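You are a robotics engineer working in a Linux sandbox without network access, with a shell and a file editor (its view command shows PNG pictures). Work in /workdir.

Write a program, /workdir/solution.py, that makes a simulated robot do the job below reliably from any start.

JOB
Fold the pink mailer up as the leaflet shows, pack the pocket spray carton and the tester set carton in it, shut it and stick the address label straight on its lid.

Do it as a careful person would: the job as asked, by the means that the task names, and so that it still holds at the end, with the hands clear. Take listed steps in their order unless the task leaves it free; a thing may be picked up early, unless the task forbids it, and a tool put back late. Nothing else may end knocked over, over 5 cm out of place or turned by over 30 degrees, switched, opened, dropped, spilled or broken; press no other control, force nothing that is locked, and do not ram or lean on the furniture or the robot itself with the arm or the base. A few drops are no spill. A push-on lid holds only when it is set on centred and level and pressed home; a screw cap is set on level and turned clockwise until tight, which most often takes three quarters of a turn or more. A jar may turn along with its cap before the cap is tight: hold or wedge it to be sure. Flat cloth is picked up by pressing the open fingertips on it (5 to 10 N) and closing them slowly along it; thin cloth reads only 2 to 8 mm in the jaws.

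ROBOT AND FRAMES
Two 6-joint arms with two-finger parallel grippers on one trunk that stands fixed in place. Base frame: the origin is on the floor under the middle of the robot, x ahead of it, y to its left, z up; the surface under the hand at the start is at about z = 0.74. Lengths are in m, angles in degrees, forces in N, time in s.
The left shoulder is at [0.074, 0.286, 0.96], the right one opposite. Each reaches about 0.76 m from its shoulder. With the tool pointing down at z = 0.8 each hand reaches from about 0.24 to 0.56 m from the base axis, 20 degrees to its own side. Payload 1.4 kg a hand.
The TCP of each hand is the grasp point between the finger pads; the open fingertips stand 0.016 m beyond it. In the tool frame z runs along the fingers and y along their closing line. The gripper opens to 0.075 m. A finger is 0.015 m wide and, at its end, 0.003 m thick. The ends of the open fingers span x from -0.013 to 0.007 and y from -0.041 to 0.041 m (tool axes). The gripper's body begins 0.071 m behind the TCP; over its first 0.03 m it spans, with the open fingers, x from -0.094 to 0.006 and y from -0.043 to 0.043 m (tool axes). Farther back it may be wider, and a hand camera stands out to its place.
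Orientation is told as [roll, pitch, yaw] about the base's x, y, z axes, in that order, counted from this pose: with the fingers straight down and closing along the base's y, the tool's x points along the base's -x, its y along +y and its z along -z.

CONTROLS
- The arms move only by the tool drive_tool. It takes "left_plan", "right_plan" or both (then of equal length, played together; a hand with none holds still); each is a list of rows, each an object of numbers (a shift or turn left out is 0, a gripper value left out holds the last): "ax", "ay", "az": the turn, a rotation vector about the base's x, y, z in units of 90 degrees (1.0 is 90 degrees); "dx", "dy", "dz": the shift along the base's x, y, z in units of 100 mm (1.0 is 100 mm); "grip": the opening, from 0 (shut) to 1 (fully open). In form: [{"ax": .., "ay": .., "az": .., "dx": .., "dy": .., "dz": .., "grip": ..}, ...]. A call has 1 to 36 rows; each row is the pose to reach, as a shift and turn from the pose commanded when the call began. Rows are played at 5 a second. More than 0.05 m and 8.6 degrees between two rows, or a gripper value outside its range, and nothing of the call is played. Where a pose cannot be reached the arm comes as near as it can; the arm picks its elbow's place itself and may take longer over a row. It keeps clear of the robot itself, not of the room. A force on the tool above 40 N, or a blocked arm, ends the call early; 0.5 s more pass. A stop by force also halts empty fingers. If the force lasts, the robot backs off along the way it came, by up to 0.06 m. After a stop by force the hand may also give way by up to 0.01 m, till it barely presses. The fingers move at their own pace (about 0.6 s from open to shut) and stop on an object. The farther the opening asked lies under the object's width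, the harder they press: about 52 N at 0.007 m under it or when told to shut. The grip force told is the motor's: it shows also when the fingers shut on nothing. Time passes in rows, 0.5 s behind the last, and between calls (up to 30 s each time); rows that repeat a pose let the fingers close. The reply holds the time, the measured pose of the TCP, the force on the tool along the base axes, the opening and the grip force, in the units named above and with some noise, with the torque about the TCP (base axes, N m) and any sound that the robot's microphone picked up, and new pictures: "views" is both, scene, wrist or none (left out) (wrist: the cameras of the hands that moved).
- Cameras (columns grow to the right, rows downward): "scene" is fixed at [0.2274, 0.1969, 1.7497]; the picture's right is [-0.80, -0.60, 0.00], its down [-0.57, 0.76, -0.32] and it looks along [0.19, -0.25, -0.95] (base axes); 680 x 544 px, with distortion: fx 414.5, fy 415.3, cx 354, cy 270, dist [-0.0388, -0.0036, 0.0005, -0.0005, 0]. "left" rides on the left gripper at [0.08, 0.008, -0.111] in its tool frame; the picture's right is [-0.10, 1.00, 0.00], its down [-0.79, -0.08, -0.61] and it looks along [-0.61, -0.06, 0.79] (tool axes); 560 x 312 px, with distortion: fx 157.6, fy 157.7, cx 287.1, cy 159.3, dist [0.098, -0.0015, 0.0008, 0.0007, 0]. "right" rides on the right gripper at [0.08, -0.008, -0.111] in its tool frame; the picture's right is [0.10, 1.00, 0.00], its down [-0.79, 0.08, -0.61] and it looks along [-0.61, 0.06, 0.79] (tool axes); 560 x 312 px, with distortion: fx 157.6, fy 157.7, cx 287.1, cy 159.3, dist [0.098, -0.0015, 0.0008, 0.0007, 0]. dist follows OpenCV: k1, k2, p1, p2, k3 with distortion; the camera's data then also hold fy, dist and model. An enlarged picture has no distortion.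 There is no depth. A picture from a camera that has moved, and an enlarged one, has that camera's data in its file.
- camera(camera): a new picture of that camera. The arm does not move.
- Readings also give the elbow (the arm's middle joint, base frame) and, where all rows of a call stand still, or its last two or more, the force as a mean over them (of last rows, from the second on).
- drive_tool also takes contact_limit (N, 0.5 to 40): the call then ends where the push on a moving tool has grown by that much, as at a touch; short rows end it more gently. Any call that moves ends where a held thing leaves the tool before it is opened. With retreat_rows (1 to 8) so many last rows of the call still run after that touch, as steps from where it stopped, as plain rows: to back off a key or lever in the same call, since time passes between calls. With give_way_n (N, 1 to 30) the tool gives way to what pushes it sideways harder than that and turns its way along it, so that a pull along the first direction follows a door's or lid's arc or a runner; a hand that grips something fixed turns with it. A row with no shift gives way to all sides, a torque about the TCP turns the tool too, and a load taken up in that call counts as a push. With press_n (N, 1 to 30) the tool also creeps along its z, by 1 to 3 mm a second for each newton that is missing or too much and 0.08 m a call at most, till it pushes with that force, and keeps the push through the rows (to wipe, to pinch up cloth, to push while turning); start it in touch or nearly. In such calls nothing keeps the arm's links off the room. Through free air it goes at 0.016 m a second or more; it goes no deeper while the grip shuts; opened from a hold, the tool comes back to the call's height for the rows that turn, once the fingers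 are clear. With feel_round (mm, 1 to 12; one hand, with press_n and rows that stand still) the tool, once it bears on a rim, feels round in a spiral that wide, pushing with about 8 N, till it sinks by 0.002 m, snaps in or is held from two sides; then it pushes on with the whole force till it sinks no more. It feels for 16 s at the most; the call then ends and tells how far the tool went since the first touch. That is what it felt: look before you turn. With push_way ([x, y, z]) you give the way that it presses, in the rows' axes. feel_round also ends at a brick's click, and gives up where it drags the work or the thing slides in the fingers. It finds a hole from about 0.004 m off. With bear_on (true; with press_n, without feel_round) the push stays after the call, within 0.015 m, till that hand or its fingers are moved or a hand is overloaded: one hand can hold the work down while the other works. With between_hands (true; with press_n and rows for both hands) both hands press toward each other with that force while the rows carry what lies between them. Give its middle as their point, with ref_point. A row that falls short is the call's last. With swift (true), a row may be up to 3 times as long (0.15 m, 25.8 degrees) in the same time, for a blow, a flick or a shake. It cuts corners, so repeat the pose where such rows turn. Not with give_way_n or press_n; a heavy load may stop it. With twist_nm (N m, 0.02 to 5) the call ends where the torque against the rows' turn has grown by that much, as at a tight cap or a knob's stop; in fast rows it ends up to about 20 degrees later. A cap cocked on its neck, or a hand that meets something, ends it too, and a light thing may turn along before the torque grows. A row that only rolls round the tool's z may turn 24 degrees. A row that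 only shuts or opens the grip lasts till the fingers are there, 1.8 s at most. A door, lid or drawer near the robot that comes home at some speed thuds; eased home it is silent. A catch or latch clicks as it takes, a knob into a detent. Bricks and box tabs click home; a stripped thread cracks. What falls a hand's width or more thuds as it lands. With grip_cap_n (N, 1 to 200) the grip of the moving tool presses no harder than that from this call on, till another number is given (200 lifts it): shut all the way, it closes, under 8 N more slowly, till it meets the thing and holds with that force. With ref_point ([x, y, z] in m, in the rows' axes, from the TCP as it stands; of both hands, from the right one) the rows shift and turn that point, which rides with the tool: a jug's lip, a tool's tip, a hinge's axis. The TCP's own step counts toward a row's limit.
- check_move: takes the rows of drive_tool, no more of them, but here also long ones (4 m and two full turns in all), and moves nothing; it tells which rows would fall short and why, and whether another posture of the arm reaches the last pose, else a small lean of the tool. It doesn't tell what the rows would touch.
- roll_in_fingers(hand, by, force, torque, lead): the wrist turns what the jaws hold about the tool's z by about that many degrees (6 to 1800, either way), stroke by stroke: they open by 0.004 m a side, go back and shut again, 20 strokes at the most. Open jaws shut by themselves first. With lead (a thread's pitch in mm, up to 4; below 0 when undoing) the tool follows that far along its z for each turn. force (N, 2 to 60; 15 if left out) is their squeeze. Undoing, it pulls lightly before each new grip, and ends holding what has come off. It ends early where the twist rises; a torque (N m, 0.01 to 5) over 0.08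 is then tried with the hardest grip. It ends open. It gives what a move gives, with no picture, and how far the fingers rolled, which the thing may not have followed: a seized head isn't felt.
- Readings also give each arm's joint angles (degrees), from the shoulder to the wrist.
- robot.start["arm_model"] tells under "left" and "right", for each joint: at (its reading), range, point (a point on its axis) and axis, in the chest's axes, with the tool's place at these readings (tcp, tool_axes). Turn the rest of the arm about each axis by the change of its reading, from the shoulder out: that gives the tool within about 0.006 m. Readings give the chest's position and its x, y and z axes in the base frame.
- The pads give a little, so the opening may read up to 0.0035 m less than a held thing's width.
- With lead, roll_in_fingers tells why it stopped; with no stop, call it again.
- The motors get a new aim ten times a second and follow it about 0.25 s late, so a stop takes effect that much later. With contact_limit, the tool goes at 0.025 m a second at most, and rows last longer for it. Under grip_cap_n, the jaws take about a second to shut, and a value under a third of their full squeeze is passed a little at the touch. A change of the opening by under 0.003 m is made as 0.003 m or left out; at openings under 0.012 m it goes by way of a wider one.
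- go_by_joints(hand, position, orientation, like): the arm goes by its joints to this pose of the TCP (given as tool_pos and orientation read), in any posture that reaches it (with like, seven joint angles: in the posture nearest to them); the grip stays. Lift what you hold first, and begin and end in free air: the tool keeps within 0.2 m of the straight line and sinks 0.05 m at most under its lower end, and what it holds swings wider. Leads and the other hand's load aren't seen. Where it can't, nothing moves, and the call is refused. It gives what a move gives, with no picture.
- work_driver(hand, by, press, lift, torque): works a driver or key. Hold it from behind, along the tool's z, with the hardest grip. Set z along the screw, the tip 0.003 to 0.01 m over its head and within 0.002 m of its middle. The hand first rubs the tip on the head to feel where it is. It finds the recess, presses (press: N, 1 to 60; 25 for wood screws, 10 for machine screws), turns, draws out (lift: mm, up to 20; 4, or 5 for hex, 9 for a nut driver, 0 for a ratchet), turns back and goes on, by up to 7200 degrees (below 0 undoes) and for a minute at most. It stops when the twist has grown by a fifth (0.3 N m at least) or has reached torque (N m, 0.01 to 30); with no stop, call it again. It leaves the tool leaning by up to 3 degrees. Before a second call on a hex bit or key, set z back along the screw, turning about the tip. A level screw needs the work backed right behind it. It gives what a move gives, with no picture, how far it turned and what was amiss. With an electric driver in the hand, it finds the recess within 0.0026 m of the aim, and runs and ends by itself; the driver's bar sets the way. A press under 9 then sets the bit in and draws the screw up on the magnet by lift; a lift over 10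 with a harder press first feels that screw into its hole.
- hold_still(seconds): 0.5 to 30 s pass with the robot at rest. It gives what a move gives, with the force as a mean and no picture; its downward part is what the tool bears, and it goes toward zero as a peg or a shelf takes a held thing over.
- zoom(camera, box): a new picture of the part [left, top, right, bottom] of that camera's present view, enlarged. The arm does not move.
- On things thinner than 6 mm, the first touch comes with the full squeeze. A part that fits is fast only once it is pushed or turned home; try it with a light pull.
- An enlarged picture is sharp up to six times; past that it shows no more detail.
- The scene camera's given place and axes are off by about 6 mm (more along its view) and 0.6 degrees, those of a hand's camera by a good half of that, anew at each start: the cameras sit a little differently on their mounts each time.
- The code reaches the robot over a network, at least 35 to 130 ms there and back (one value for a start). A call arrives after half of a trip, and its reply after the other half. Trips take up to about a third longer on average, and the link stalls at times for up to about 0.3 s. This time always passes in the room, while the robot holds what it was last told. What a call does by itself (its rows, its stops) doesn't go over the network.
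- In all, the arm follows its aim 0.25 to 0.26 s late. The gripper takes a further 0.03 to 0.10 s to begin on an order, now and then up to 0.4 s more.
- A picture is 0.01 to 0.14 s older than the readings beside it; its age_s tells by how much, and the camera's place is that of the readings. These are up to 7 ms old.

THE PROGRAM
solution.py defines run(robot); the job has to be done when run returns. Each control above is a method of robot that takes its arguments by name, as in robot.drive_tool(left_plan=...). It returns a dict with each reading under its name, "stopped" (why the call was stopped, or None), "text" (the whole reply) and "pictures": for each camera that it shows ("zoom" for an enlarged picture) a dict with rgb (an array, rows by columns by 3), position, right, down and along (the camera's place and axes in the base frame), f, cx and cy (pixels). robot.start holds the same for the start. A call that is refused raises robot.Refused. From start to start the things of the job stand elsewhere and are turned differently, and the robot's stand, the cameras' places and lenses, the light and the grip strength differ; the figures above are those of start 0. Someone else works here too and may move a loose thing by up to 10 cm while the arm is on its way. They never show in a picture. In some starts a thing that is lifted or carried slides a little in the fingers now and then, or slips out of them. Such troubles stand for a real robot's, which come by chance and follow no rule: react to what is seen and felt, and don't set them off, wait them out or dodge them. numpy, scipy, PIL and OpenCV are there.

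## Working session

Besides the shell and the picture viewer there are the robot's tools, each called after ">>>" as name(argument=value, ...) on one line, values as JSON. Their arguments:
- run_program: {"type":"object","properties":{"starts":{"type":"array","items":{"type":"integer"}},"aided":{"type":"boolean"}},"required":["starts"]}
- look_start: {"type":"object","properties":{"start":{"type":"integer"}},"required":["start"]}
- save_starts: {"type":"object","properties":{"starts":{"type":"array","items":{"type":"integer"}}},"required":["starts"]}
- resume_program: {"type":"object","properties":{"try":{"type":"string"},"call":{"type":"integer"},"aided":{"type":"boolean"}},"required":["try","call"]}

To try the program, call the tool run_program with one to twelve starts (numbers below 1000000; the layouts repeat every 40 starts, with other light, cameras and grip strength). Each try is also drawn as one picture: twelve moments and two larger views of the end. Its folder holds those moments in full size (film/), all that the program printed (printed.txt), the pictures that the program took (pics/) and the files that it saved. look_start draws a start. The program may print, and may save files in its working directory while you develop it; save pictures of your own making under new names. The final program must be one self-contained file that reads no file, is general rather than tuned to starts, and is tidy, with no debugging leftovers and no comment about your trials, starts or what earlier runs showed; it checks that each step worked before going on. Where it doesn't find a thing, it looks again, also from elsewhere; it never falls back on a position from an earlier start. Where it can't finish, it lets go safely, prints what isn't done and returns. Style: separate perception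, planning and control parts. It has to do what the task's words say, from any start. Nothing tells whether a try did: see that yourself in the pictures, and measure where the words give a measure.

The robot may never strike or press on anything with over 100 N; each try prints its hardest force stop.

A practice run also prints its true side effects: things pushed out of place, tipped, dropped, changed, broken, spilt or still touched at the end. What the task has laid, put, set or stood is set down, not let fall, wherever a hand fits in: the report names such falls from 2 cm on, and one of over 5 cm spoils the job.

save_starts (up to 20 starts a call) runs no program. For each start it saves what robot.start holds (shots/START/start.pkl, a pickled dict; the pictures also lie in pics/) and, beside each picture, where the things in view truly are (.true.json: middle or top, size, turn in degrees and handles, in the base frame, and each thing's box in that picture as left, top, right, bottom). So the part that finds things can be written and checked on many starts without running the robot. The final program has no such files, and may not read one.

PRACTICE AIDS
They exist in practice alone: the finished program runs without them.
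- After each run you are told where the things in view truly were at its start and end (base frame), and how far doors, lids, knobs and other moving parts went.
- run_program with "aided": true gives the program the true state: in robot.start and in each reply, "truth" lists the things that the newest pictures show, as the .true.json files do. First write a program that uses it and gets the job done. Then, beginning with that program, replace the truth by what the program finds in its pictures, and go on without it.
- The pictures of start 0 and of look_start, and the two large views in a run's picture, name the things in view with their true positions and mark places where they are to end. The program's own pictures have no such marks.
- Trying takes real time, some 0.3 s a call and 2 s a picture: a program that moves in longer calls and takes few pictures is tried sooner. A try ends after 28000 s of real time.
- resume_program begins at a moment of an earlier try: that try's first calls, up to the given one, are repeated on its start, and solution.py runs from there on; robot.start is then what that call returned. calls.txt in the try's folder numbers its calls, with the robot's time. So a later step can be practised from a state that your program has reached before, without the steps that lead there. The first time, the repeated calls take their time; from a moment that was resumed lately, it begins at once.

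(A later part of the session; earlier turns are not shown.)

```bash
cd /workdir; cat src/j_steps.py
```

```text
# ============================================================== control: the steps

DRAG_FORCE = 13
CARTON_GRIP = 20
DOUBLE_WALL = 9


class Handling(Eyes):
    """Taking hold of the mailer and the cartons and moving them about."""

    def __init__(self, robot):
        super().__init__(robot)
        self.berth = None

    def strayed(self):
        """Whether the mailer has left the place that it was brought to."""
        return apart(self.base, self.berth) > 30

    def hold(self, hand, place):
        """Pinch the mailer at one of the GRIPS or press on its base, unless the hand does so already."""
        if self.holds.get(hand, [None])[0] == place:
            return

        def way():
            return pinch_way(hand, place, self.folds) if place in GRIPS else hold_down_way(hand)

        self.park(OTHER[hand])
        stops = self.approach_mailer(hand, way)
        self.holds[hand] = place, (way()[0].tool - way()[1].tool)[:3, 3]
        self.go(hand, *stops)
        if place in GRIPS:
            self.require_card(hand)
            if self.strayed():
                self.slide(hand, [self.berth])

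    def slide(self, hand, path):
        """Take the pinched mailer through these poses."""
        aim = self.rig[hand].aim
        held = inverse(self.base) @ aim.tool
        self.go(hand, Stop(), *(Stop(base @ held, speed=80) for base in path), Stop(push=aim.push))
        self.base = self.berth = path[-1]
        self.require_card(hand)

    def require_card(self, hand):
        require(0.6 < self.rig[hand].gap < 5, 'the fingers missed the card')

    def route(self, stage, mover):
        """The path to a better place for a stage, with cartons cleared off it; None if this one will do."""
        self.check_cartons()
        for _ in range(4):
            goal = stage.best_place(self.table, self.places)
            here, there = stage.rating(np.array([self.base, goal]), self.table, self.places)
            stays = here < there + 2.5 or apart(self.base, goal) < 15
            path = self.base[None] if stays else plan_slide(mover, self.base, goal, self.table, self.places)
            swept = np.vstack([stage.swept(path[-1:]), mover.swept(path)])
            blocking = [name for name in CARTONS if name in self.places
                        and in_the_way(name, self.places[name], swept)]
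            if not blocking:
                break
            self.insist(self.put_aside, blocking[0], swept)
        return path if len(path) > 1 else None

    def drag(self, path):
        """Press both hands on the flat blank and draw it along as much of a path as they can."""
        tools, pressed = plan_drag(path, self.table, self.obstacles()), UP * -DRAG_FORCE
        for hand in HANDS:
            self.travel(hand, Stop(pose(UP * 35) @ tools[hand][0], 0))
        landings, pulls = {}, {}
        for hand in HANDS:
            down, steps = Stop(tools[hand][0], speed=LANDING), np.diff(tools[hand][:, :3, 3], axis=0)
            drags = steps / np.maximum(np.linalg.norm(steps, axis=1, keepdims=True), 3) * DRAG_FORCE / 2
            landings[hand] = [down.moved(UP * 16, speed=80), down, down.but(push=pressed)]
            pulls[hand] = [Stop(tool, push=pressed + drag, speed=70) for tool, drag in zip(tools[hand][1:], drags)]
        self.move(landings)
        self.move({hand: pulls[hand] + [Stop(push=pressed)] for hand in HANDS}, in_step=True)
        self.base = path[len(tools['left']) - 1]
        self.move({hand: [Stop(self.rig[hand].tool), Stop(pose(UP * 40) @ self.rig[hand].tool)] for hand in HANDS})

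    def lay_out_blank(self):
        stage, mover = wall_stage(), Stage(LID_LEFT, {}, {}, np.array([(0, 41, 0)]) + BASE_CORNERS / 2)
        for _ in range(8):
            self.find_blank()
            path = self.route(stage, mover)
            if path is None:
                self.berth = self.base
                return
            self.drag(path)
        raise Failure('the blank does not follow the hands')

    def bring(self, stage, hand, place):
        """Pinch the mailer and slide it to where there is room for a stage."""
        mover = Stage(stage.facing, self.folds, {hand: pinch_way(hand, place, self.folds)[-1:]})
        path = self.route(stage, mover)
        self.berth = self.base
        self.hold(hand, place)
        if path is not None:
            self.slide(hand, path[1:])

    def carton_room(self, name):
        return Room('left', hand_balls(CARTONS[name][1] + 20), self.obstacles(name) + mailer_blocks(self.base, self.folds))

    def draw_nearer(self, name):
        """Press on a carton that cannot be gripped where it lies, and slide it to a better place."""
        top = apply(self.places[name], UP * CARTONS[name][2])
        shift, rotation = plan_nudge(self.carton_room(name), self.table, top)
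        pull = unit(shift)
        above, down, pressed = press_on(top, rotation, 7)
        self.travel('left', above.moved(UP * 15))
        self.go('left', above, down, pressed, pressed.moved(shift, push=pressed.push + pull * 3, speed=50),
                Stop(push=pressed.push))
        self.places[name] = pose(shift) @ self.places[name]
        self.back_off('left', UP * 40)

    def has_carton(self, name):
        return abs(self.rig['left'].gap - CARTONS[name][1]) < 6

    def pick_up(self, name, goal_of):
        """Lift a carton by a grip that suits its goal. Gives the tool in its axes, and the goal."""
        def plan():
            return plan_carry(self.carton_room(name), name, self.places[name], goal_of())

        def way():
            ease, held, _ = plan()
            require(ease >= 0, f'the {name} carton cannot be reached')
            grip = Stop(held, CARTONS[name][1] + 20, speed=50)
            return [grip.moved(UP * 35), grip]

        for _ in range(4):
            if plan()[0] < 0:
                self.draw_nearer(name)
                self.look_at(name)
        grip, = self.approach('left', lambda: self.look_at(name), way, (SHAPES[name], self.places[name], {}))
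        self.go('left', grip)
        self.go('left', Stop(gap=0, rest=1.2), grip_cap_n=CARTON_GRIP)
        self.go('left', grip.moved(UP * 25, gap=0))
        return plan()[1:]

    @contextmanager
    def carrying(self, name, held):
        """The moves inside take a lifted carton to its goal, where it is let go; or else it is put back."""
        arm, origin = self.rig['left'], self.places.pop(name)
        arm.cargo = carton_balls(name, held)
        try:
            require(self.has_carton(name), f'the {name} carton slipped from the fingers')
            yield
        except Failure:
            self.places[name] = origin
            if self.has_carton(name):
                above, low = setting_way(origin, held, 25)
                self.travel('left', above)
                self.go('left', low)
            raise
        finally:
            arm.cargo = NO_BALLS
            self.go('left', Stop(gap=CARTONS[name][1] + 5, rest=0.6), grip_cap_n=FULL_GRIP)
            self.back_off('left', (arm.tool @ inverse(held))[:3, 2] * 80)

    def set_down(self, name, low):
        require(self.has_carton(name), f'the {name} carton slipped from the fingers')
        self.go('left', low)

    def put_aside(self, name, swept):
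        self.park('right')
        self.look_at(name)
        spot = plan_parking(self.carton_room(name), name, self.table, self.places, swept)
        held, goal = self.pick_up(name, lambda: spot)
        with self.carrying(name, held):
            above, low = setting_way(pose(UP * 1.5) @ goal, held, 25)
            self.travel('left', above)
            self.set_down(name, low)
            self.places[name] = goal
        self.look_at(name)
        self.park('left')


class Job(Handling):
    """The steps of the leaflet. Each looks at what it has done and fails if that is not right."""

    def __init__(self, robot):
        super().__init__(robot)
        self.label_grip = None

    def raise_back_wall(self):
        flat = self.folds.get('back', 0) < 10
        self.hold('right', 'base')
        if flat and self.strayed():
            self.lay_out_blank()
            self.hold('right', 'base')
        self.look('left')
        with self.folding(['scene', 'right'], ['back'], WALLS_UP['back'], range(0, 125, 4)):
            if flat:
                pinch, swing = prise_way()
                self.work('left', pinch)
                self.require_card('left')
                self.play('left', swing + back_wall_way())
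            else:
                self.work('left', back_wall_way())
        require(self.folds['back'] > 70, 'the back wall does not stand')

    def get_under_front_wall(self, under):
        """The left hand tilts the mailer by its lid for the right one, and then holds it down."""
        self.hold('left', 'lid')
        self.look('right')
        self.travel('right', under[0].placed(self.base))
        tilt, standing = tilt_way(self.folds), self.folds['back']
        self.play('left', tilt)
        self.play('right', under[1:])
        self.play('left', tilt[-2:-1])
        self.let_go('left')
        self.folds['back'] = standing - 14
        self.work('left', hold_down_way('left'))
        self.folds['back'] = standing - 4
        self.holds['left'] = 'base', UP * 14

    def raise_front_wall(self):
        under, bend = front_wall_way()
        with self.folding(['scene', 'right'], ['front'], WALLS_UP['front'], range(0, 125, 4)):
            if self.folds.get('front', 0) < 25:
                self.get_under_front_wall(under)
            else:
                self.hold('left', 'base')
                self.work('right', under)
            self.play('right', bend)
            self.folds.update(FRONT_EARS_SPRUNG)
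        require(self.folds['front'] > 72, 'the front wall does not stand')

    def fold_ear(self, hand, wall):
        ear = f'{wall} ear{MARK[hand]}'
        self.hold(OTHER[hand], 'lid' if (hand, wall) == ('right', 'back') else 'front')
        self.look(hand)
        with self.folding([hand], [ear], 90, range(0, 125, 5)):
            self.work(hand, ear_way(hand, wall))
        require(self.folds[ear] > 65, f'a {wall} ear does not stay in')

    def scoop_side_flap(self, hand):
        """The other hand lifts the mailer, so that this one gets under the flap."""
        holder, (way, lifts) = OTHER[hand], scoop_way(hand)
        held = self.rig[holder].aim
        loose = held.but(push=(0, 0, 0), speed=80)
        self.travel(hand, way[0].placed(self.base))
        self.go(holder, loose, loose.moved(UP * lifts[0]))
        self.play(hand, way[1:2])
        self.move({holder: [loose.moved(UP * lift, speed=200) for lift in lifts[2:]],
                   hand: [stop.placed(self.base).but(speed=200) for stop in way[2:]]}, in_step=True)
        self.go(holder, loose.but(speed=LANDING), held.moved(self.base[:3, 1] * -2 * (hand == 'right')))
        self.require_card(holder)

    def seat_tab(self, hand):
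        """Lean on the inner wall, then free the outer one: the pad drags the tab into its slot."""
        holder, arm = OTHER[hand], self.rig[hand]
        outward = self.base[:3, 0] * -SIDE[hand]
        held, leaning = self.rig[holder].aim, Stop(arm.tool, push=outward * 7.5 + arm.tool[:3, 2] * 6 - UP * 5)
        self.move({hand: [leaning], holder: [Stop(push=outward * -4 - UP * 12)]})
        self.go(hand, leaning.moved(outward * 4 - UP * 2, gap=15, rest=0.8))
        self.move({hand: [Stop(arm.tool)], holder: [held]})
        self.go(hand, Stop(gap=24, rest=0.4))
        self.back_off(hand, arm.tool[:3, 2] * -75)

    def roll_side_wall(self, hand):
        flap = [name + MARK[hand] for name in ('outer', 'top', 'inner')]
        self.hold(OTHER[hand], 'lid' if hand == 'right' else 'front')
        self.look(hand)
        self.rig.heard = ''
        curled = self.folds.get(flap[0], 0) > 20
        *roll, squeeze = roll_way(hand, curled)
        with self.folding([hand], flap, 90, (0, 25, 50, 90)):
            if curled:
                self.work(hand, roll)
            else:
                self.scoop_side_flap(hand)
                self.play(hand, roll)
            self.play(hand, [squeeze])
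            if self.rig[hand].gap > DOUBLE_WALL:
                self.play(hand, [*roll[-2:], squeeze])
            require(self.rig[hand].gap > CARD * 2, 'the fingers missed the side wall')
            self.seat_tab(hand)
        require(self.folds[flap[0]] > 80, 'a side wall does not stay up')
        self.folds.update(side_folded(hand))

    def lock_side_wall(self, hand):
        if 'click' not in self.rig.heard:
            self.hold(OTHER[hand], 'lid' if hand == 'right' else 'front')
            self.look(hand)
            self.work(hand, click_way(hand))
        require('click' in self.rig.heard, 'a side wall does not lock')
        self.park(hand)

    def pack(self, name):
        self.park('right')
        self.look('left')
        self.look_at(name)
        if not in_tray(name, self.places[name], self.base):
            held, goal = self.pick_up(name, lambda: packed_place(name, self.base))
            goal = inverse(self.base) @ goal
            with self.carrying(name, held):
                self.set_down(name, *self.approach_mailer('left', lambda: setting_way(goal, held, 70), True))
                self.places[name] = self.base @ pose(goal[:3, 3] * (1, 1, 0) + UP * RESTING_HEIGHT[name])
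            self.look_at(name)
        require(in_tray(name, self.places[name], self.base), f'the {name} carton is not in the mailer')
        del self.places[name]

    def fold_wing(self, hand):
        wing = 'wing' + MARK[hand]
        self.hold(OTHER[hand], 'tuck')
        self.look(hand)
        with self.folding([hand], [wing], 100, range(0, 135, 5), 130):
            self.work(hand, wing_way(hand))
        require(self.folds[wing] > 85, 'a wing does not stay in')
        self.park(hand)

    def fold_tuck(self, hand):
        self.hold(hand, 'tuck')
        with self.folding([hand], ['tuck'], 42, range(0, 95, 5), 170):
            self.play(hand, tuck_way(hand))
            del self.holds[hand]
        require(self.folds['tuck'] > 25, 'the tuck flap does not stay bent')

    def shut_lid(self, hand):
        way = self.approach_mailer(hand, lambda: lid_way(hand, self.folds))
        with self.folding([hand], ['lid'], 90, range(0, 95, 5), 50):
            self.go(hand, *way, grip_cap_n=10)
            self.go(hand, Stop(), grip_cap_n=FULL_GRIP)
            self.folds.update(SHUT)
        if self.folds['lid'] < 66:
            self.folds.update({'tuck': 55, 'wing+': 100, 'wing-': 100})
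        require(self.folds['lid'] > 84, 'the lid does not stay shut')
        self.park(hand)

    def take_label(self):
        grip = self.label_grip
        self.look('right')
        self.go('right', *self.approach(
            'right', lambda: self.look_at('label'), lambda: grip.take_way() + grip.peel_way()))

    def lay_label(self):
        arm, way = self.rig['right'], [stop.placed(LABEL_SPOT) for stop in self.label_grip.lay_way()]
        arm.cargo = self.label_grip.label_balls()
        self.go('right', *self.approach_mailer('right', lambda: way, True))
        arm.cargo = NO_BALLS

    def press_label(self):
        self.go('right', *self.approach('right', self.look_at_lid, smooth_way))
        label = self.look_at_lid()[1]
        require(on_lid(inverse(self.base) @ label), 'the label does not lie straight on the lid')

    def get_ready(self):
        self.insist(self.calibrate, HIGH_LOOKS)
        self.find_things()
        self.insist(self.lay_out_blank)
        self.insist(self.calibrate, CLOSE_LOOKS)

    def fold_walls(self):
        self.insist(self.raise_back_wall)
        self.insist(self.raise_front_wall)

    def fold_sides(self):
        for hand in ('right', 'left'):
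            self.insist(self.bring, side_stage(hand), OTHER[hand], 'front')
            self.insist(self.fold_ear, hand, 'front')
            self.insist(self.fold_ear, hand, 'back')
            self.insist(self.roll_side_wall, hand)
            self.insist(self.lock_side_wall, hand)
        self.folds.update(TRAY)

    def pack_cartons(self):
        for name in CARTONS:
            self.insist(self.pack, name, tries=4)

    def shut(self):
        hand, self.label_grip = plan_finish(self.table, self.places['label'])
        self.insist(self.bring, lid_stage(hand, self.label_grip), OTHER[hand], 'tuck')
        self.insist(self.fold_wing, hand)
        self.insist(self.fold_wing, OTHER[hand])
        self.insist(self.fold_tuck, hand)
        self.insist(self.shut_lid, hand)

    def label(self):
        self.insist(self.take_label)
        self.insist(self.lay_label, tries=1)
        self.insist(self.press_label, tries=2)
```

```bash
cd /workdir; cat src/f_moves.py
```

```text
# ============================================================== planning: the folds
# These ways are lists of stops in the mailer's axes.

LID_LEFT, LID_AWAY = 0.0, -90.0
LANDING = 14
UPRIGHT = {'front': 89, 'back': 89}
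EAR_BEND = {'front': 138, 'back': 144}
GRIPS = {'front': ('front', 45, 38, 40), 'lid': ('lid', 50, 80, 40), 'tuck': ('tuck', 38, 10, 30)}


class Hinge:
    """A place on a crease, from which points are named by radius and angle."""

    def __init__(self, name, station=0.0, folds=UPRIGHT):
        panel = PANELS[name]
        frame = panel_frames(np.eye(4), folds)[panel.parent]
        self.origin = apply(frame, panel.pivot + abs(panel.axis) * station)
        self.up = frame[:3, 2]
        self.out = frame[:3, :3] @ np.cross(UP, panel.axis)

    def ray(self, angle):
        return self.out * cosd(angle) + self.up * sind(angle)

    def at(self, radius, angle, behind=0.0):
        """The point on the flap when folded to `angle`, or so far off its outer face."""
        return self.origin + radius * self.ray(angle) + behind * self.ray(angle - 90)

    def press(self, radius, angle, rotation, moment=0.0, behind=4.0, **more):
        """Shut fingertips that push the flap to `angle` against its crease's moment (N mm)."""
        return touch(self.at(radius, angle, behind), rotation,
                     push=self.ray(angle + 90) * moment / radius, **{'speed': 70, **more})


def stance(hand, inward=0.0, forward=0.0, yaw=0.0, facing=LID_AWAY):
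    """A lean of the tool in the axes of a mailer that faces a given way."""
    return turn((0, 0, -facing)) @ lean(hand, inward, forward, yaw)


def touch(point, rotation, gap=0.0, across=0.0, **more):
    return Stop(tip_at(point, rotation, across), gap, **more)


def press_on(point, rotation, force):
    """Come down gently on a point and push."""
    down = touch(point, rotation, speed=LANDING)
    return [down.moved(UP * 14), down, down.but(push=UP * -force)]


def pinch_way(hand, place, folds):
    """Take the front wall, the lid or the tuck flap where it stands, and hold its wall upright."""
    crease, station, radius, inward = GRIPS[place]
    upright = {'front': 90, 'back': 90, 'lid': folds.get('lid', 0) * (place == 'lid')}

    def grip(state, gap, forward=0, **more):
        point = Hinge(crease, -SIDE[hand] * station, state).at(radius, state.get(crease, 0))
        rotation = turn((state.get('lid', 0) * (state is upright), 0, 0)) @ stance(hand, inward, forward, -90)
        return touch(point, rotation, gap, **more)

    around = grip(folds, 40 if place == 'front' else 60, speed=80)
    away = UP * {'front': 45, 'lid': 90, 'tuck': 60}[place]
    return [grip(folds, around.gap, 8 * (place != 'front')).moved(away), around, grip(upright, 30, speed=60),
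            grip(upright, 0, rest=0.4), grip(upright, 0, push=UP * -5)]


def prise_way():
    """Lift the tuck flap's edge with a finger's pad and pinch it; then the stops that swing the lid up."""
    hinge, edge = Hinge('back'), TUCK_END - HALF_V

    def pad(radius, angle, inward, outward=0.0, onward=0.0, gap=40, **more):
        return touch(hinge.at(radius, angle), stance('left', inward, facing=LID_LEFT), gap, gap / 2,
                     push=hinge.ray(angle) * outward + hinge.ray(angle + 90) * onward, **{'speed': 50, **more})

    outside, bite = pad(edge + 9, 0, 6, speed=LANDING), edge - 25
    return [outside.moved(UP * 14), outside, pad(edge + 9, 0, 6, 0, -3), pad(edge, 0, 6, -7, -3, speed=20),
            pad(edge, 0, 6, -6), pad(edge, 6, 6, -5, 1), pad(edge, 12, 14, -5, 1), pad(edge - 4, 14, 40, -4, 1),
            pad(edge - 12, 15, 62, -2, 1), pad(bite, 16, 68), pad(bite, 18, 68, gap=0, rest=0.6)], [
        *(pad(bite, angle, 94 - angle, 2.5, 0.6, 0, speed=80) for angle in (26, 37, 48)),
        pad(bite, 60, 36, 2.5, 0.6, 0, speed=80, rest=2), pad(bite, 42, 50, gap=0, speed=100),
        pad(bite, 24, 66, gap=0, speed=100), pad(bite, 18, 66, rest=0.4), pad(edge + 25, 15, 66, speed=100)]


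def back_wall_way():
    """Slip under the raised lid and bend the back wall well beyond upright."""
    hinge = Hinge('back')

    def tip(radius, angle, inward, moment=140, **more):
        return hinge.press(radius, angle, stance('left', inward, facing=LID_LEFT), moment, **more)

    rise = [tip(*spot, speed=100) for spot in (
        (240, 12, 52, 0), (232, 5, 48, 0), (198, 5, 48, 0), (180, 20, 56), (160, 34, 64), (125, 48, 68),
        (85, 62, 66), (52, 76, 58), (46, 90, 55))]
    return [*rise, *(tip(46, angle, 50, speed=40) for angle in (100, 110, 120, 130)),
            tip(46, 140, 45, 200, speed=40), tip(46, 148, 43, 280, speed=40, rest=10), tip(46, 135, 45, 130),
            tip(46, 120, 50, 60), tip(46, 100, 50, 0), tip(46, 70, 50, 0), tip(80, 45, 50, 0)]


def hold_down_way(hand):
    """Press on the base while the other hand bends a wall."""
    if hand == 'right':
        return press_on(vec(0, -30, CARD + 1), stance(hand, 40, facing=LID_LEFT), 18)
    return press_on(vec(-15, 20, CARD + 1), stance(hand, -8, 42, facing=LID_LEFT), 15)


def tilt_way(folds):
    """Lean the pinched lid back, so that the front wall's edge rises."""
    hinge, held = Hinge('back'), pinch_way('left', 'lid', folds)[-2]
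    return [held.placed(about(hinge.origin, (to - 90, 0, 0))).but(push=hinge.ray(to) * -3, rest=0, speed=60)
            for to in np.linspace(90, folds['back'] - 36, 5)]


def front_wall_way():
    """The stops that slip the fingertips under the lifted front wall, and those that bend it."""
    hinge = Hinge('front', 22)

    def tip(radius, angle, inward=50, moment=150, **more):
        return hinge.press(radius, angle, stance('right', inward, facing=LID_LEFT), moment,
                           **{'speed': 40, **more})

    under = [tip(radius, 0, 40, 0, behind=-height) for radius, height in ((72, 24), (68, 3), (44, 3))]
    return under, [tip(44, 15, 42, 60), tip(45, 30, 46, 100), *(tip(45, angle) for angle in range(45, 136, 15)),
                   tip(46, 154, 44, 300, rest=3), tip(47, 130, 45, 80), tip(48, 154, 42, 360, rest=12),
                   tip(46, 135, 45, 100), tip(45, 120, 50, 50), tip(45, 100, 50, 0), tip(45, 70, 50, 0),
                   tip(90, 55, 50, 0, speed=100)]


def ear_way(hand, wall):
    """Push an ear round and far beyond its place, so that it springs back to just there."""
    back = wall == 'back'
    hinge = Hinge(f'{wall} ear{MARK[hand]}', (HALF_V + 26) * (1 if back else -1))

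    def tip(angle, moment=45, radius=36, behind=5, **more):
        part = np.clip(angle / 130, 0, 1)
        rotation = stance(hand, 45 + 17 * part, 35 * part if back else 12 - 5 * part)
        return hinge.press(radius, angle, rotation, moment, behind, **more).moved(UP * -8 * part)

    start = tip(0, 0, 36, 22 if back else 36)
    return [start.moved(UP * 45), start, tip(0, 0), *map(tip, range(15, 121, 15)),
            tip(EAR_BEND[wall], rest=8), *(tip(angle, 0) for angle in (120, 100, 80, 60)),
            tip(40, 0, 50).moved(UP * 40)]


def scoop_way(hand):
    """The fingertips go under the lifted side flap. Gives stops and the mailer's lift at each."""
    hinge = Hinge('outer' + MARK[hand], -13)
    lifts = [100, 100, *range(94, 3, -10)]
    reaches = [145, *np.interp(lifts[1:], (4, 44, 100), (67, 90, 103))]
    heights = np.interp(lifts, (4, 54, 74, 100), (64, 74, 72, 48))
    return [touch(hinge.origin + hinge.out * reach + UP * height, stance(hand, 55, 19 - lift / 8), speed=70)
            for reach, height, lift in zip(reaches, heights, lifts)], lifts


def roll_way(hand, curled=False):
    """Raise the outer wall and roll the inner wall over the ears; the last stop squeezes both together."""
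    hinge = Hinge('outer' + MARK[hand], -13)

    def inner(inside, height, inward, gap, push=(0, 0), speed=40, **more):
        return touch(hinge.origin - hinge.out * inside + UP * height, stance(hand, inward, 28), gap,
                     -SIDE[hand] * gap / 2, push=UP * push[1] - hinge.out * push[0], speed=speed, **more)

    def raising(radius, angle, gap, moment=120):
        return hinge.press(radius, angle, stance(hand, 55 - angle / 10, 14 + angle / 7), moment,
                           gap=gap, across=-SIDE[hand] * gap / 2)

    if curled:
        lead = [hinge.press(radius, angle, stance(hand, inward, 28), moment, gap=gap, across=SIDE[hand] * gap / 2)
                for radius, angle, inward, moment, gap in ((95, 28, 60, 0, 75), (42, 28, 60, 0, 75),
                                                           (42, 60, 56, 60, 75), (42, 90, 45, 120, 66))]
    else:
        lead = [raising(91, 55, 15), raising(91, 66, 35), raising(91, 78, 50), raising(91, 90, 50),
                inner(12, 93, 45, 50, (2, -0.5), 70), inner(28, 84, 35, 52, (1.5, -1.5), 50)]
    return lead + [inner(38, 66, 22, 54, (1, -2.5), rest=0.4), inner(36, 48, 15, 48, (0, -2.5), rest=0.4),
                   inner(30, 33, 8, 38, (0, -2), rest=0.4), inner(24, 24, 0, 29, (0, -1), rest=0.4),
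                   inner(14, 22, 0, 18, speed=20, rest=0.4), inner(3, 22, 0, 0, speed=60, rest=1)]


def click_way(hand):
    """Press on the double wall's top, which drives its tab home."""
    way = press_on(vec(-SIDE[hand] * (HALF_U - 5), -3, WALL + CARD), stance(hand, 12, 22, 50), 17)
    return way + [way[1], way[0].moved(UP * 20, speed=100)]


def wing_way(hand):
    hinge = Hinge('wing' + MARK[hand], LID_V + 60)

    def tip(angle, moment=70, radius=38, behind=5, **more):
        rotation = stance(hand, 60, 35 * np.clip(angle / 130, 0, 1))
        return hinge.press(radius, angle, rotation, moment, behind, **more)

    return [tip(0, 0, 75, 32), tip(0, 0, 38, 32), tip(0, 0), *map(tip, range(15, 151, 15)),
            tip(162, rest=8), *(tip(angle, 0) for angle in (140, 115, 90, 65)), tip(45, 0, 70)]


def tuck_way(hand):
    """Turn the pinched tuck flap about its crease, then let go of it."""
    held = pinch_way(hand, 'tuck', UPRIGHT)[-2]

    def flap(angle):
        lid = -max(0, angle - 50) / 2
        return panel_frames(np.eye(4), {'back': 90, 'lid': lid, 'tuck': angle})['tuck']

    def turned(angle, **more):
        return held.placed(flap(angle) @ inverse(flap(0))).but(**{'push': UP * -2, 'rest': 0, **more})

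    free = turned(50, gap=36, push=(0, 0, 0), rest=0.6)
    return [*map(turned, range(0, 81, 10)), turned(88, rest=6), turned(70), turned(50), free,
            free.moved(free.tool[:3, 2] * -60)]


def lid_way(hand, folds):
    """One finger leads the tuck flap in behind the front wall, the other presses the lid shut."""
    station, first, slack = -SIDE[hand] * 5, folds.get('lid', 0), folds['tuck']
    top = Hinge('lid', station)

    def straddle(lid, tuck, radius, forward, inward=0.0, onward=0.0, gap=None, behind=2.5):
        lid = max(lid, first + lid / 10)
        point = Hinge('tuck', station, {**UPRIGHT, 'lid': lid}).at(radius, tuck, behind)
        gap = gap or ((point - top.origin) @ top.ray(lid + 90) - 1) / cosd(lid - forward)
        spoke = unit(top.origin - point)
        return touch(point, stance(hand, 15, forward, -90), gap, -SIDE[hand] * gap / 2, speed=40,
                     push=spoke * inward + np.cross(spoke, (1, 0, 0)) * onward)

    def press(angle, gap, forward, force, **more):
        return touch(top.at(64, angle, 1.5), stance(hand, 15, forward, -90), gap,
                     SIDE[hand] * gap / 2, push=UP * -force, speed=30, **more)

    home = [press(78, 68, 14, 3), press(90, 70, 15, 5), press(90, 70, 15, 10, rest=8),
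            press(90, 70, 15, 0), press(90, 70, 15, 0).moved(UP * 70, speed=100)]
    if first > 66:
        return [press(first, 66, 20, 0).moved(UP * 30), *home]
    start = straddle(0, slack, 44, 10, gap=70, behind=22)
    return [start.moved(UP * 15), start, straddle(0, slack, 44, 10, gap=70),
            straddle(4, slack + 15, 42, 10, 1.5, 0.3, 70), straddle(6, 78, 42, 8, 3.5, 0.4, 70),
            straddle(8, 92, 40, 6, 3.7, 0.3, 60), straddle(12, 104, 36, 6, 3.7, 0.6),
            straddle(28, 110, 35, 6, 3.2, 1.6), straddle(40, 112, 35, 8, 2, 2),
            straddle(50, 112, 35, 13, 1, 2), straddle(58, 112, 32, 21, 1, 2), straddle(66, 112, 23, 29, 1, 2),
            press(70, 60, 14, 2), *home]


# ============================================================== planning: the cartons

GRIP_DEPTH = 9.0
RESTING_HEIGHT = {'spray': CARD, 'tester': CARD + CARTONS['spray'][2]}


def carton_balls(name, held):
    """Balls in tool axes that fill a carton in the hand."""
    spots = [CARTONS[name] * (a, b, 1) / 2 - vec(a, b, 0) * 12 for a in (-1, 0, 1) for b in (-1, 1)]
    return np.c_[apply(inverse(held), spots), [14] * len(spots)]


def packed_place(name, base):
    """Where a carton is let go: just over the floor, or over the carton that went in first."""
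    return base @ pose((0, -3, 13 if name == 'spray' else 24), turn((7, 0, 0)))


def setting_way(goal, held, height):
    low = Stop(goal @ held, 0, speed=40)
    return [low.moved(goal[:3, 2] * height), low]


def in_tray(name, place, base):
    corners = apply(inverse(base) @ place, SHAPES[name].faces['top'].outline)
    return (abs(corners[:, :2]) < (HALF_U, HALF_V + 4)).all()


def plan_carry(room, name, start, goal):
    """How much room the best grip leaves, the tool in the carton's axes, and the goal either way round."""
    options = []
    for spin in (0, 180):
        for tilt in (-12, 0, 12, 24, 36):
            held = tip_at(UP * (CARTONS[name][2] - GRIP_DEPTH), turn((0, 0, spin)) @ lean('left', 0, tilt))
            for end in (goal, goal @ flat_shift((0, 0, 180))):
                tools = np.array([start @ held, end @ held])
                clearances = room.clearances(tools)
                ease = min(joint_room(room.hand, np.vstack([tools, pose(UP * 50) @ tools])).min() - 4,
                           clearances[0].min(), clearances[:, -1].min() - 15)
                options.append((min(ease, 12) - abs(tilt - 6) / 12, held, end))
    return max(options, key=lambda option: option[0])


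# ============================================================== planning: the label

BITE = 13.0
LABEL_SPOT = pose((20, 0, WALL + CARD))


class LabelGrip:
    """A pinch on the label's free end by fingers that come `askew`; ways are in the label's axes."""

    LAYING_SLOPE = 48

    def __init__(self, slope, askew, flip):
        self.slope, self.askew, self.flip = slope, askew, flip
        z = vec(sind(askew), cosd(askew), 0)
        x = np.cross(UP, z) * flip
        self.axes = np.stack([x, np.cross(z, x), z], 1)

    def at(self, v, w, slope, gap=0.0, **more):
        """The stop with the lower fingertip at this place and the label's end bent up by `slope`."""
        return touch(vec(0, v, w), turn((-slope, 0, 0)) @ self.axes, gap, -self.flip * gap / 2,
                     **{'speed': 30, **more})

    def take_way(self):
        end, slope = -LABEL[1] / 2, self.slope
        v, w = end + BITE * cosd(slope), -BITE * sind(slope)
        clear = self.at(v - 18, w - 3, slope, 40)
        return [clear.moved(UP * 40), clear, self.at(v, w, slope, 36), self.at(end + BITE - 2, -2, slope, 20),
                self.at(end + BITE, 2, slope, rest=0.8)]

    def peel_way(self):
        return [self.at(v, w, self.slope) for v, w in ((-20, 25), (-10, 50), (0, 85))]

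    def label_balls(self):
        """Balls in tool axes that fill the label in the jaws."""
        spots = [(u, v, 0) for u in (-20, 0, 20) for v in (0, 20, 40, 58)]
        return np.c_[apply(inverse(self.at(0, 0, 0).tool), spots), [16] * len(spots)]

    def lay_way(self):
        """Set the far edge down and lower the rest about it; then peel the lower finger off the glue.

        Meanwhile the upper finger holds the label on the lid."""
        free = LABEL[1] - BITE
        end = LABEL[1] / 2 - free

        def hinged(angle, lift=0):
            return self.at(LABEL[1] / 2 - free * cosd(angle), free * sind(angle) + lift, self.LAYING_SLOPE)

        def holding(gap, force, w=0, **more):
            return touch(vec(0, end + 23, w), turn((-96, 0, 0)) @ self.axes, gap, self.flip * gap / 2,
                         push=UP * -force, **{'speed': 15, **more})

        return [hinged(50, 25), hinged(50, 5), *map(hinged, (40, 25, 10, 4)),
                self.at(end, 4, self.LAYING_SLOPE, 24, rest=0.6), self.at(end - 5, 5, 72, 26), holding(30, 0, 2),
                holding(30, 7, rest=0.4), holding(56, 7, speed=8, rest=0.6), holding(56, 0),
                holding(56, 0, 40, speed=60)]


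def smooth_way():
    """Press the laid label down spot by spot, from its far end on."""
    way = []
    for v in (32, 16, 0, -16, -32):
        above, down, pressed = press_on(vec(0, v, 1), stance('right', 0, 15), 7)
        way += [stop.but(gap=34) for stop in (above, down, pressed.but(rest=0.6), down, above.but(speed=60))]
    return way


def on_lid(label):
    """Whether a label at this pose in the mailer's axes lies straight and wholly on the lid."""
    corners = apply(label, SHAPES['label'].faces['top'].outline)
    return abs(wrap(yaw_of(label), 180)) < 6 and (abs(corners[:, :2]) < (WING_U, HALF_V + 3)).all()
```

```bash
cd /workdir; cat src/h_job.py src/i_eyes.py
```

```text
# ============================================================== control: the job

FULL_GRIP = 200


class Hands:
    """Moves of the two hands about the mailer and the other things."""

    def __init__(self, robot):
        self.rig = Rig(robot)
        self.base = None
        self.folds = {}
        self.table = None
        self.places = {}
        self.holds = {}

    def move(self, ways, **options):
        require(self.rig.move(ways, **options), 'a hand was stopped on its way')

    def go(self, hand, *stops, **options):
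        self.move({hand: list(stops)}, **options)

    def obstacles(self, *left_out):
        blocks = [thing_block(name, place) for name, place in self.places.items() if name not in left_out]
        return blocks + [self.table] * (self.table is not None)

    def room(self, hand, gap=FULL_GAP):
        other = self.rig[OTHER[hand]]
        blocks = [TABLE_TOP, *self.obstacles()]
        if self.base is not None:
            blocks += mailer_blocks(self.base, self.folds)
        return Room(hand, self.rig[hand].balls(gap), blocks, arm_balls(
            other.hand, other.aim.tool[None], np.vstack([GUARD_BALL, hand_balls(other.gap)])),
            self.table if len(self.rig[hand].cargo) else None)

    def travel(self, hand, goal):
        """Through free air to a stop."""
        arm = self.rig[hand]
        gap = arm.aim.gap if goal.gap is None or len(arm.cargo) else goal.gap
        room = self.room(hand, max(gap, arm.gap))
        best = np.inf, None
        for path in plan_travel(room, arm.aim.tool, goal.tool)[:6]:
            gaps = np.interp(range(len(path)), (len(path) * 0.3, len(path) * 0.7), (arm.aim.gap, gap))
            way = [Stop(tool, opening, speed=190) for tool, opening in zip(path, gaps)] + [Stop(goal.tool, gap)]
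            best = min(best, (self.rig.would_miss(hand, way), way), key=lambda option: option[0])
            if best[0] == 0:
                break
        require(best[0] < SHORTFALL, f'the {hand} hand cannot get where it is needed')
        self.go(hand, *best[1])
        arm.learn_sag()

    def park(self, *hands):
        for hand in hands:
            self.let_go(hand)
            goal = plan_rest(hand, self.rig.scene_place)
            if np.linalg.norm((self.rig[hand].aim.tool - goal)[:3, 3]) > 5:
                self.travel(hand, Stop(goal))

    def play(self, hand, way, **options):
        self.go(hand, *(stop.placed(self.base) for stop in way), **options)

    def work(self, hand, way, **options):
        """Go to the start of a way that is given in the mailer's axes and follow it."""
        self.travel(hand, way[0].placed(self.base))
        self.play(hand, way[1:], **options)

    def back_off(self, hand, shift):
        """Ease the push, then draw back."""
        here = Stop(self.rig[hand].tool)
        self.go(hand, here, here.moved(shift))

    def let_go(self, hand):
        """Free the mailer from a hand that pinches it or presses on it."""
        if hand in self.holds:
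            place, way_back = self.holds.pop(hand)
            here = Stop(self.rig[hand].tool)
            self.go(hand, here, *[here.but(gap=44, rest=0.4)] * (place in GRIPS),
                    here.moved(self.base[:3, :3] @ way_back, speed=100))

    def stand_clear(self):
        """Take the load off both hands, free them and park them."""
        for hand in HANDS:
            arm = self.rig[hand]
            arm.cargo = NO_BALLS
            with suppress(Failure):
                self.go(hand, Stop(arm.tool), grip_cap_n=FULL_GRIP)
                pinches = arm.aim.gap < arm.gap - 0.5
                if hand not in self.holds and (pinches or self.room(hand).clearances(arm.tool[None]).min() < 5):
                    self.go(hand, Stop(gap=min(arm.gap + 14, FULL_GAP), rest=0.4))
                    self.back_off(hand, UP * 15 - arm.tool[:3, 2] * 50)
        for hand in HANDS * 2:
            with suppress(Failure):
                self.park(hand)

    def insist(self, step, *details, tries=3):
        """Do a step, which checks its own result, until it has worked."""
        for attempt in range(1, tries + 1):
            try:
                return step(*details)
            except Failure:
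                if attempt == tries:
                    raise
                self.stand_clear()


# ============================================================== control: looking

FINGERTIP_BOX = (200, 100, 380, 200)
HIGH_LOOKS = [(170, 0, 10, 0), (70, 15, 10, -60)]
CLOSE_LOOKS = [(50, 0, 10, 0), (50, 45, 10, 0), (60, 15, 25, 20), (60, 10, 0, -70), (110, 10, 5, 0)]
SEARCH_SPOTS = [(480, 60), (480, 300), (330, 330), (600, 200)]


class Eyes(Hands):
    """Looking for things, and finding out how far the robot is from what it reads."""

    def __init__(self, robot):
        super().__init__(robot)
        self.survey = Survey(self.rig)
        self.overviews = [self.rig.placed(*entry) for entry in robot.start['pictures'].items()]

    def look_from(self, hand, spot, height, inward, forward, yaw):
        rotation = lean(hand, inward, forward, yaw)
        tool = tip_at(spot + UP * height - rotation[:, 2] * (1, 1, 0) * 40, rotation)
        self.travel(hand, Stop(within_reach(hand, tool), FULL_GAP))
        return self.rig.view(hand)

    def find(self, shape, yaws, views, hands, height=TABLE, least=0.5):
        """Search the whole table in these pictures, then with the hands' cameras until the thing is there."""
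        for hand, (x, y) in [(None, (0, 0))] + [(hand, spot) for spot in SEARCH_SPOTS for hand in hands]:
            if hand:
                views = [self.look_from(hand, vec(x, SIDE[hand] * y, TABLE), 200, 0, 12, 0)]
                self.park(hand)
            rough, score = search(views, shape, yaws, height=height) if views else (None, 0)
            if score > least:
                return refine(views, shape, rough)[0]
        raise Failure(f'the {shape.colour} thing is nowhere to be seen')

    def overview(self):
        """The scene camera's picture with both hands out of the way."""
        self.park(*HANDS)
        self.overviews.append(self.rig.view('scene'))
        return self.overviews[-1]

    def find_blank(self):
        self.base = self.find(MAILER, range(0, 360, 6), [self.overview()], HANDS)

    def calibrate(self, looks):
        """Picture the flat blank from the scene camera and from several poses of each hand."""
        survey, rough = self.survey, looks is HIGH_LOOKS
        self.find_blank()
        survey.blank_lies_at(self.base)
        rim = MAILER.points('outline', self.base, {})
        survey.add_picture(self.rig.view('scene', self.overviews[-1].box_round(rim)), True)
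        for hand in HANDS:
            used = 0
            for k, look in enumerate(looks):
                view = self.look_from(hand, apply(survey.blank, (0, 20, 0)), *look)
                used += survey.add_picture(view, rough)
                if rough:
                    self.overviews.append(view)
                elif k % 3 == 0:
                    survey.add_fingertips(self.rig.view(hand, FINGERTIP_BOX))
                survey.settle()
            self.park(hand)
            require(used >= len(looks) / 2, f'the {hand} camera does not make out the blank')
        self.base, after = survey.blank, locate([self.overview()], MAILER, survey.blank)
        if after and apart(after[0], self.base) > 8:
            survey.forget_placing()
            raise Failure('the blank was moved')

    def find_thing(self, name, views):
        if name == 'label':
            self.places[name] = self.find(SHAPES[name], range(-180, 0, 9), views, ['right'], TABLE + FEEDER[2], 0.72)
        else:
            self.places[name] = self.find(SHAPES[name], range(0, 180, 9), views, ['left'])

    def find_things(self):
        for view in self.overviews:
            self.rig.place_again(view)
        for name in SHAPES:
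            self.find_thing(name, self.overviews)
        self.look_at('label')
        self.table = Table(self.overviews, self.obstacles() + mailer_blocks(self.base, {}))

    def loose_folds(self):
        """The creases that may have sprung a little, with the degrees by which they may be off."""
        if self.folds.get('inner-', 0) > 80:
            return {'lid': 3, **{name: 6 for name in ('tuck', 'wing+', 'wing-') if name in self.folds}}
        return {name: 3 for name in WALLS_UP if name in self.folds}

    def view_of(self, hand, point, *lean_of_hand):
        self.let_go(hand)
        self.travel(hand, Stop(plan_look(self.room(hand), point, *lean_of_hand), FULL_GAP))
        return self.rig.view(hand)

    def mailer_view(self, camera, height=20):
        middle, crosswise = self.base[:3, 3] + UP * height, abs(self.base[0, 0])
        if camera == 'left' and crosswise > 0.7 and 'right' not in self.holds:
            return self.view_of(camera, middle + (-110, -40, 0), 5)
        if camera in HANDS:
            return self.view_of(camera, middle + (-55 * crosswise, SIDE[camera] * 50, 0), 35)
        surroundings = apply(self.base, np.c_[arc((0, 0), 250, 0, 330, 12), np.zeros(12)])
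        return self.rig.view('scene', self.overview().box_round(surroundings))

    def spot_mailer(self, views):
        found = locate(views, MAILER, self.base, self.folds, self.loose_folds())
        if found:
            self.base, self.folds = found
        return bool(found)

    def look(self, hand):
        """Find the mailer anew with this hand's camera, if need be with the scene camera's help."""
        if not self.spot_mailer([self.mailer_view(hand)]):
            self.park(hand)
            views = [self.rig.view('scene'), self.look_from(hand, self.base[:3, 3], 300, 20, 12, 0)]
            require(self.spot_mailer(views) and self.spot_mailer([self.mailer_view(hand)]),
                    'the mailer is not where it was')
        return MAILER, self.base, self.folds

    def measure(self, cameras, creases, angles, height):
        views = [self.mailer_view(camera, height) for camera in cameras]
        self.base, self.folds = fit_fold(views, self.base, self.folds, self.loose_folds(), creases, angles)

    @contextmanager
    def folding(self, cameras, creases, aim, angles, height=20):
        """Whether the moves inside go well or not, the creases that they bend are measured afterwards."""
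        try:
            yield
        except Failure:
            self.stand_clear()
        self.folds = {**self.folds, **dict.fromkeys(creases, aim)}
        self.measure(cameras, creases, angles, height)

    def look_at(self, name):
        """Find a carton or the label anew from close by; search the table if it is gone."""
        hand, shape = 'right' if name == 'label' else 'left', SHAPES[name]
        for attempt in range(4):
            place = self.places[name]
            view = self.view_of(hand, place[:3, 3], 10 * attempt)
            view.clear &= 1 - view.cover([apply(panel_frames(self.base, self.folds)['front'], PANELS['front'].outline)])
            found = locate([view], shape, place)
            if found:
                self.places[name] = found[0]
                if apart(found[0], place) < 40:
                    return shape, found[0], {}
            else:
                self.find_thing(name, [self.overview()] * (attempt % 2 == 0))
        raise Failure(f'the {name} cannot be made out')

    def check_cartons(self):
        """Look again at those of the waiting cartons that seem to have been moved."""
        waiting = [name for name in CARTONS if name in self.places]
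        views = [self.rig.view('scene')] if waiting else []
        for name in waiting:
            if agreement(views, SHAPES[name], self.places[name]) < -0.2:
                self.look_at(name)
                self.park('left')

    def look_at_lid(self):
        """Find the label that lies on the shut mailer, and the mailer under it."""
        for inward in (0, 25):
            meant = self.base @ LABEL_SPOT
            views = [self.view_of('right', meant[:3, 3], inward)]
            found = locate(views, SHAPES['label'], meant)
            if found:
                bases = self.base, found[0] @ inverse(LABEL_SPOT)
                self.base = max((refine(views, MAILER, base, self.folds) for base in bases),
                                key=lambda fit: fit[2])[0]
                return SHAPES['label'], found[0], {}
        raise Failure('the label is not seen on the lid')

    def approach(self, hand, sight, way_of, seen=None):
        """Go to the start of a way that is given in a thing's axes, and give the rest of it.

        `sight` looks at the thing, unless it was just `seen`, and again if it seems moved on arrival."""
        before = None
        for _ in range(4):
            shape, place, folds = seen or sight()
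            way = [stop.placed(place) for stop in way_of()]
            self.travel(hand, way[0])
            confirmed = before is not None and apart(before, place) < 6
            if confirmed or not was_moved([self.rig.view(hand)], shape, place, folds):
                return way[1:]
            before, seen = place, None
        raise Failure('a thing does not lie still')

    def approach_mailer(self, hand, way_of, looked=False):
        seen = (MAILER, self.base, self.folds) if looked else None
        return self.approach(hand, lambda: self.look(hand), way_of, seen)
```

```bash
cd /workdir; sed -n 165,200p runs/099_start6/calls.txt | cut -c1-260; ls runs/099_start6 runs/099_start6/pics runs/099_start6/film; tail -30 runs/099_start6/log.txt | cut -c1-250
```

```text
165 288.2 s drive_tool
166 288.2 s camera
167 290.8 s camera
168 291.9 s hold_still
169 292.0 s camera
170 292.4 s check_move
171 295.9 s drive_tool
172 296.9 s check_move
173 303.4 s drive_tool
174 303.5 s camera
175 303.9 s camera
176 304.1 s check_move
177 306.5 s drive_tool
178 306.6 s camera
179 310.5 s drive_tool
180 310.8 s check_move
181 314.2 s drive_tool
182 314.2 s camera
183 314.6 s camera
184 314.8 s check_move
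185 316.8 s drive_tool
186 320.1 s drive_tool
187 321.9 s drive_tool
188 323.1 s drive_tool
189 325.6 s drive_tool
190 326.5 s check_move
191 330.2 s drive_tool
192 333.3 s drive_tool
193 333.3 s zoom
194 334.2 s drive_tool
195 335.6 s drive_tool
196 337.0 s drive_tool
197 337.8 s drive_tool
198 339.2 s drive_tool
199 340.6 s drive_tool
200 341.6 s check_move
runs/099_start6:
calls.txt
film
film.png
log.txt
pics
printed.txt
snaps.png
solution.py
view0175.pkl
view0183.pkl
view0209.pkl
view0220.pkl

runs/099_start6/film:
00_288s.png
01_291s.png
02_292s.png
03_304s.png
04_315s.png
05_333s.png
06_353s.png
07_353s.png
08_361s.png
09_369s.png
10_377s.png
11_377s.png

runs/099_start6/pics:
200_scene.json
200_scene.png
202_scene.json
202_scene.png
207_left.json
207_left.png
208_scene.json
208_scene.png
211_left.json
211_left.png
215_right.json
215_right.png
216_scene.json
216_scene.png
227_zoom.json
227_zoom.png
239_scene.json
239_scene.png
240_zoom.json
240_zoom.png
243_right.json
243_right.png
244_scene.json
244_scene.png
245_zoom.json
245_zoom.png
248_right.json
248_right.png
251_scene.json
251_scene.png
254_right.json
254_right.png
255_scene.json
255_scene.png
FAIL raise_front_wall: the front wall does not stand l<0,-0,-0> r<-3,3,-1 B78/88> !!STOP@192(stopped in row 10 (left hand): the arm was blocked; the commanded pose) CLEAR@192(a hand was stopped on its way) m<41,-29,-2 B64/89 F40/1> B=89 be+=-7 be-=-8
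```

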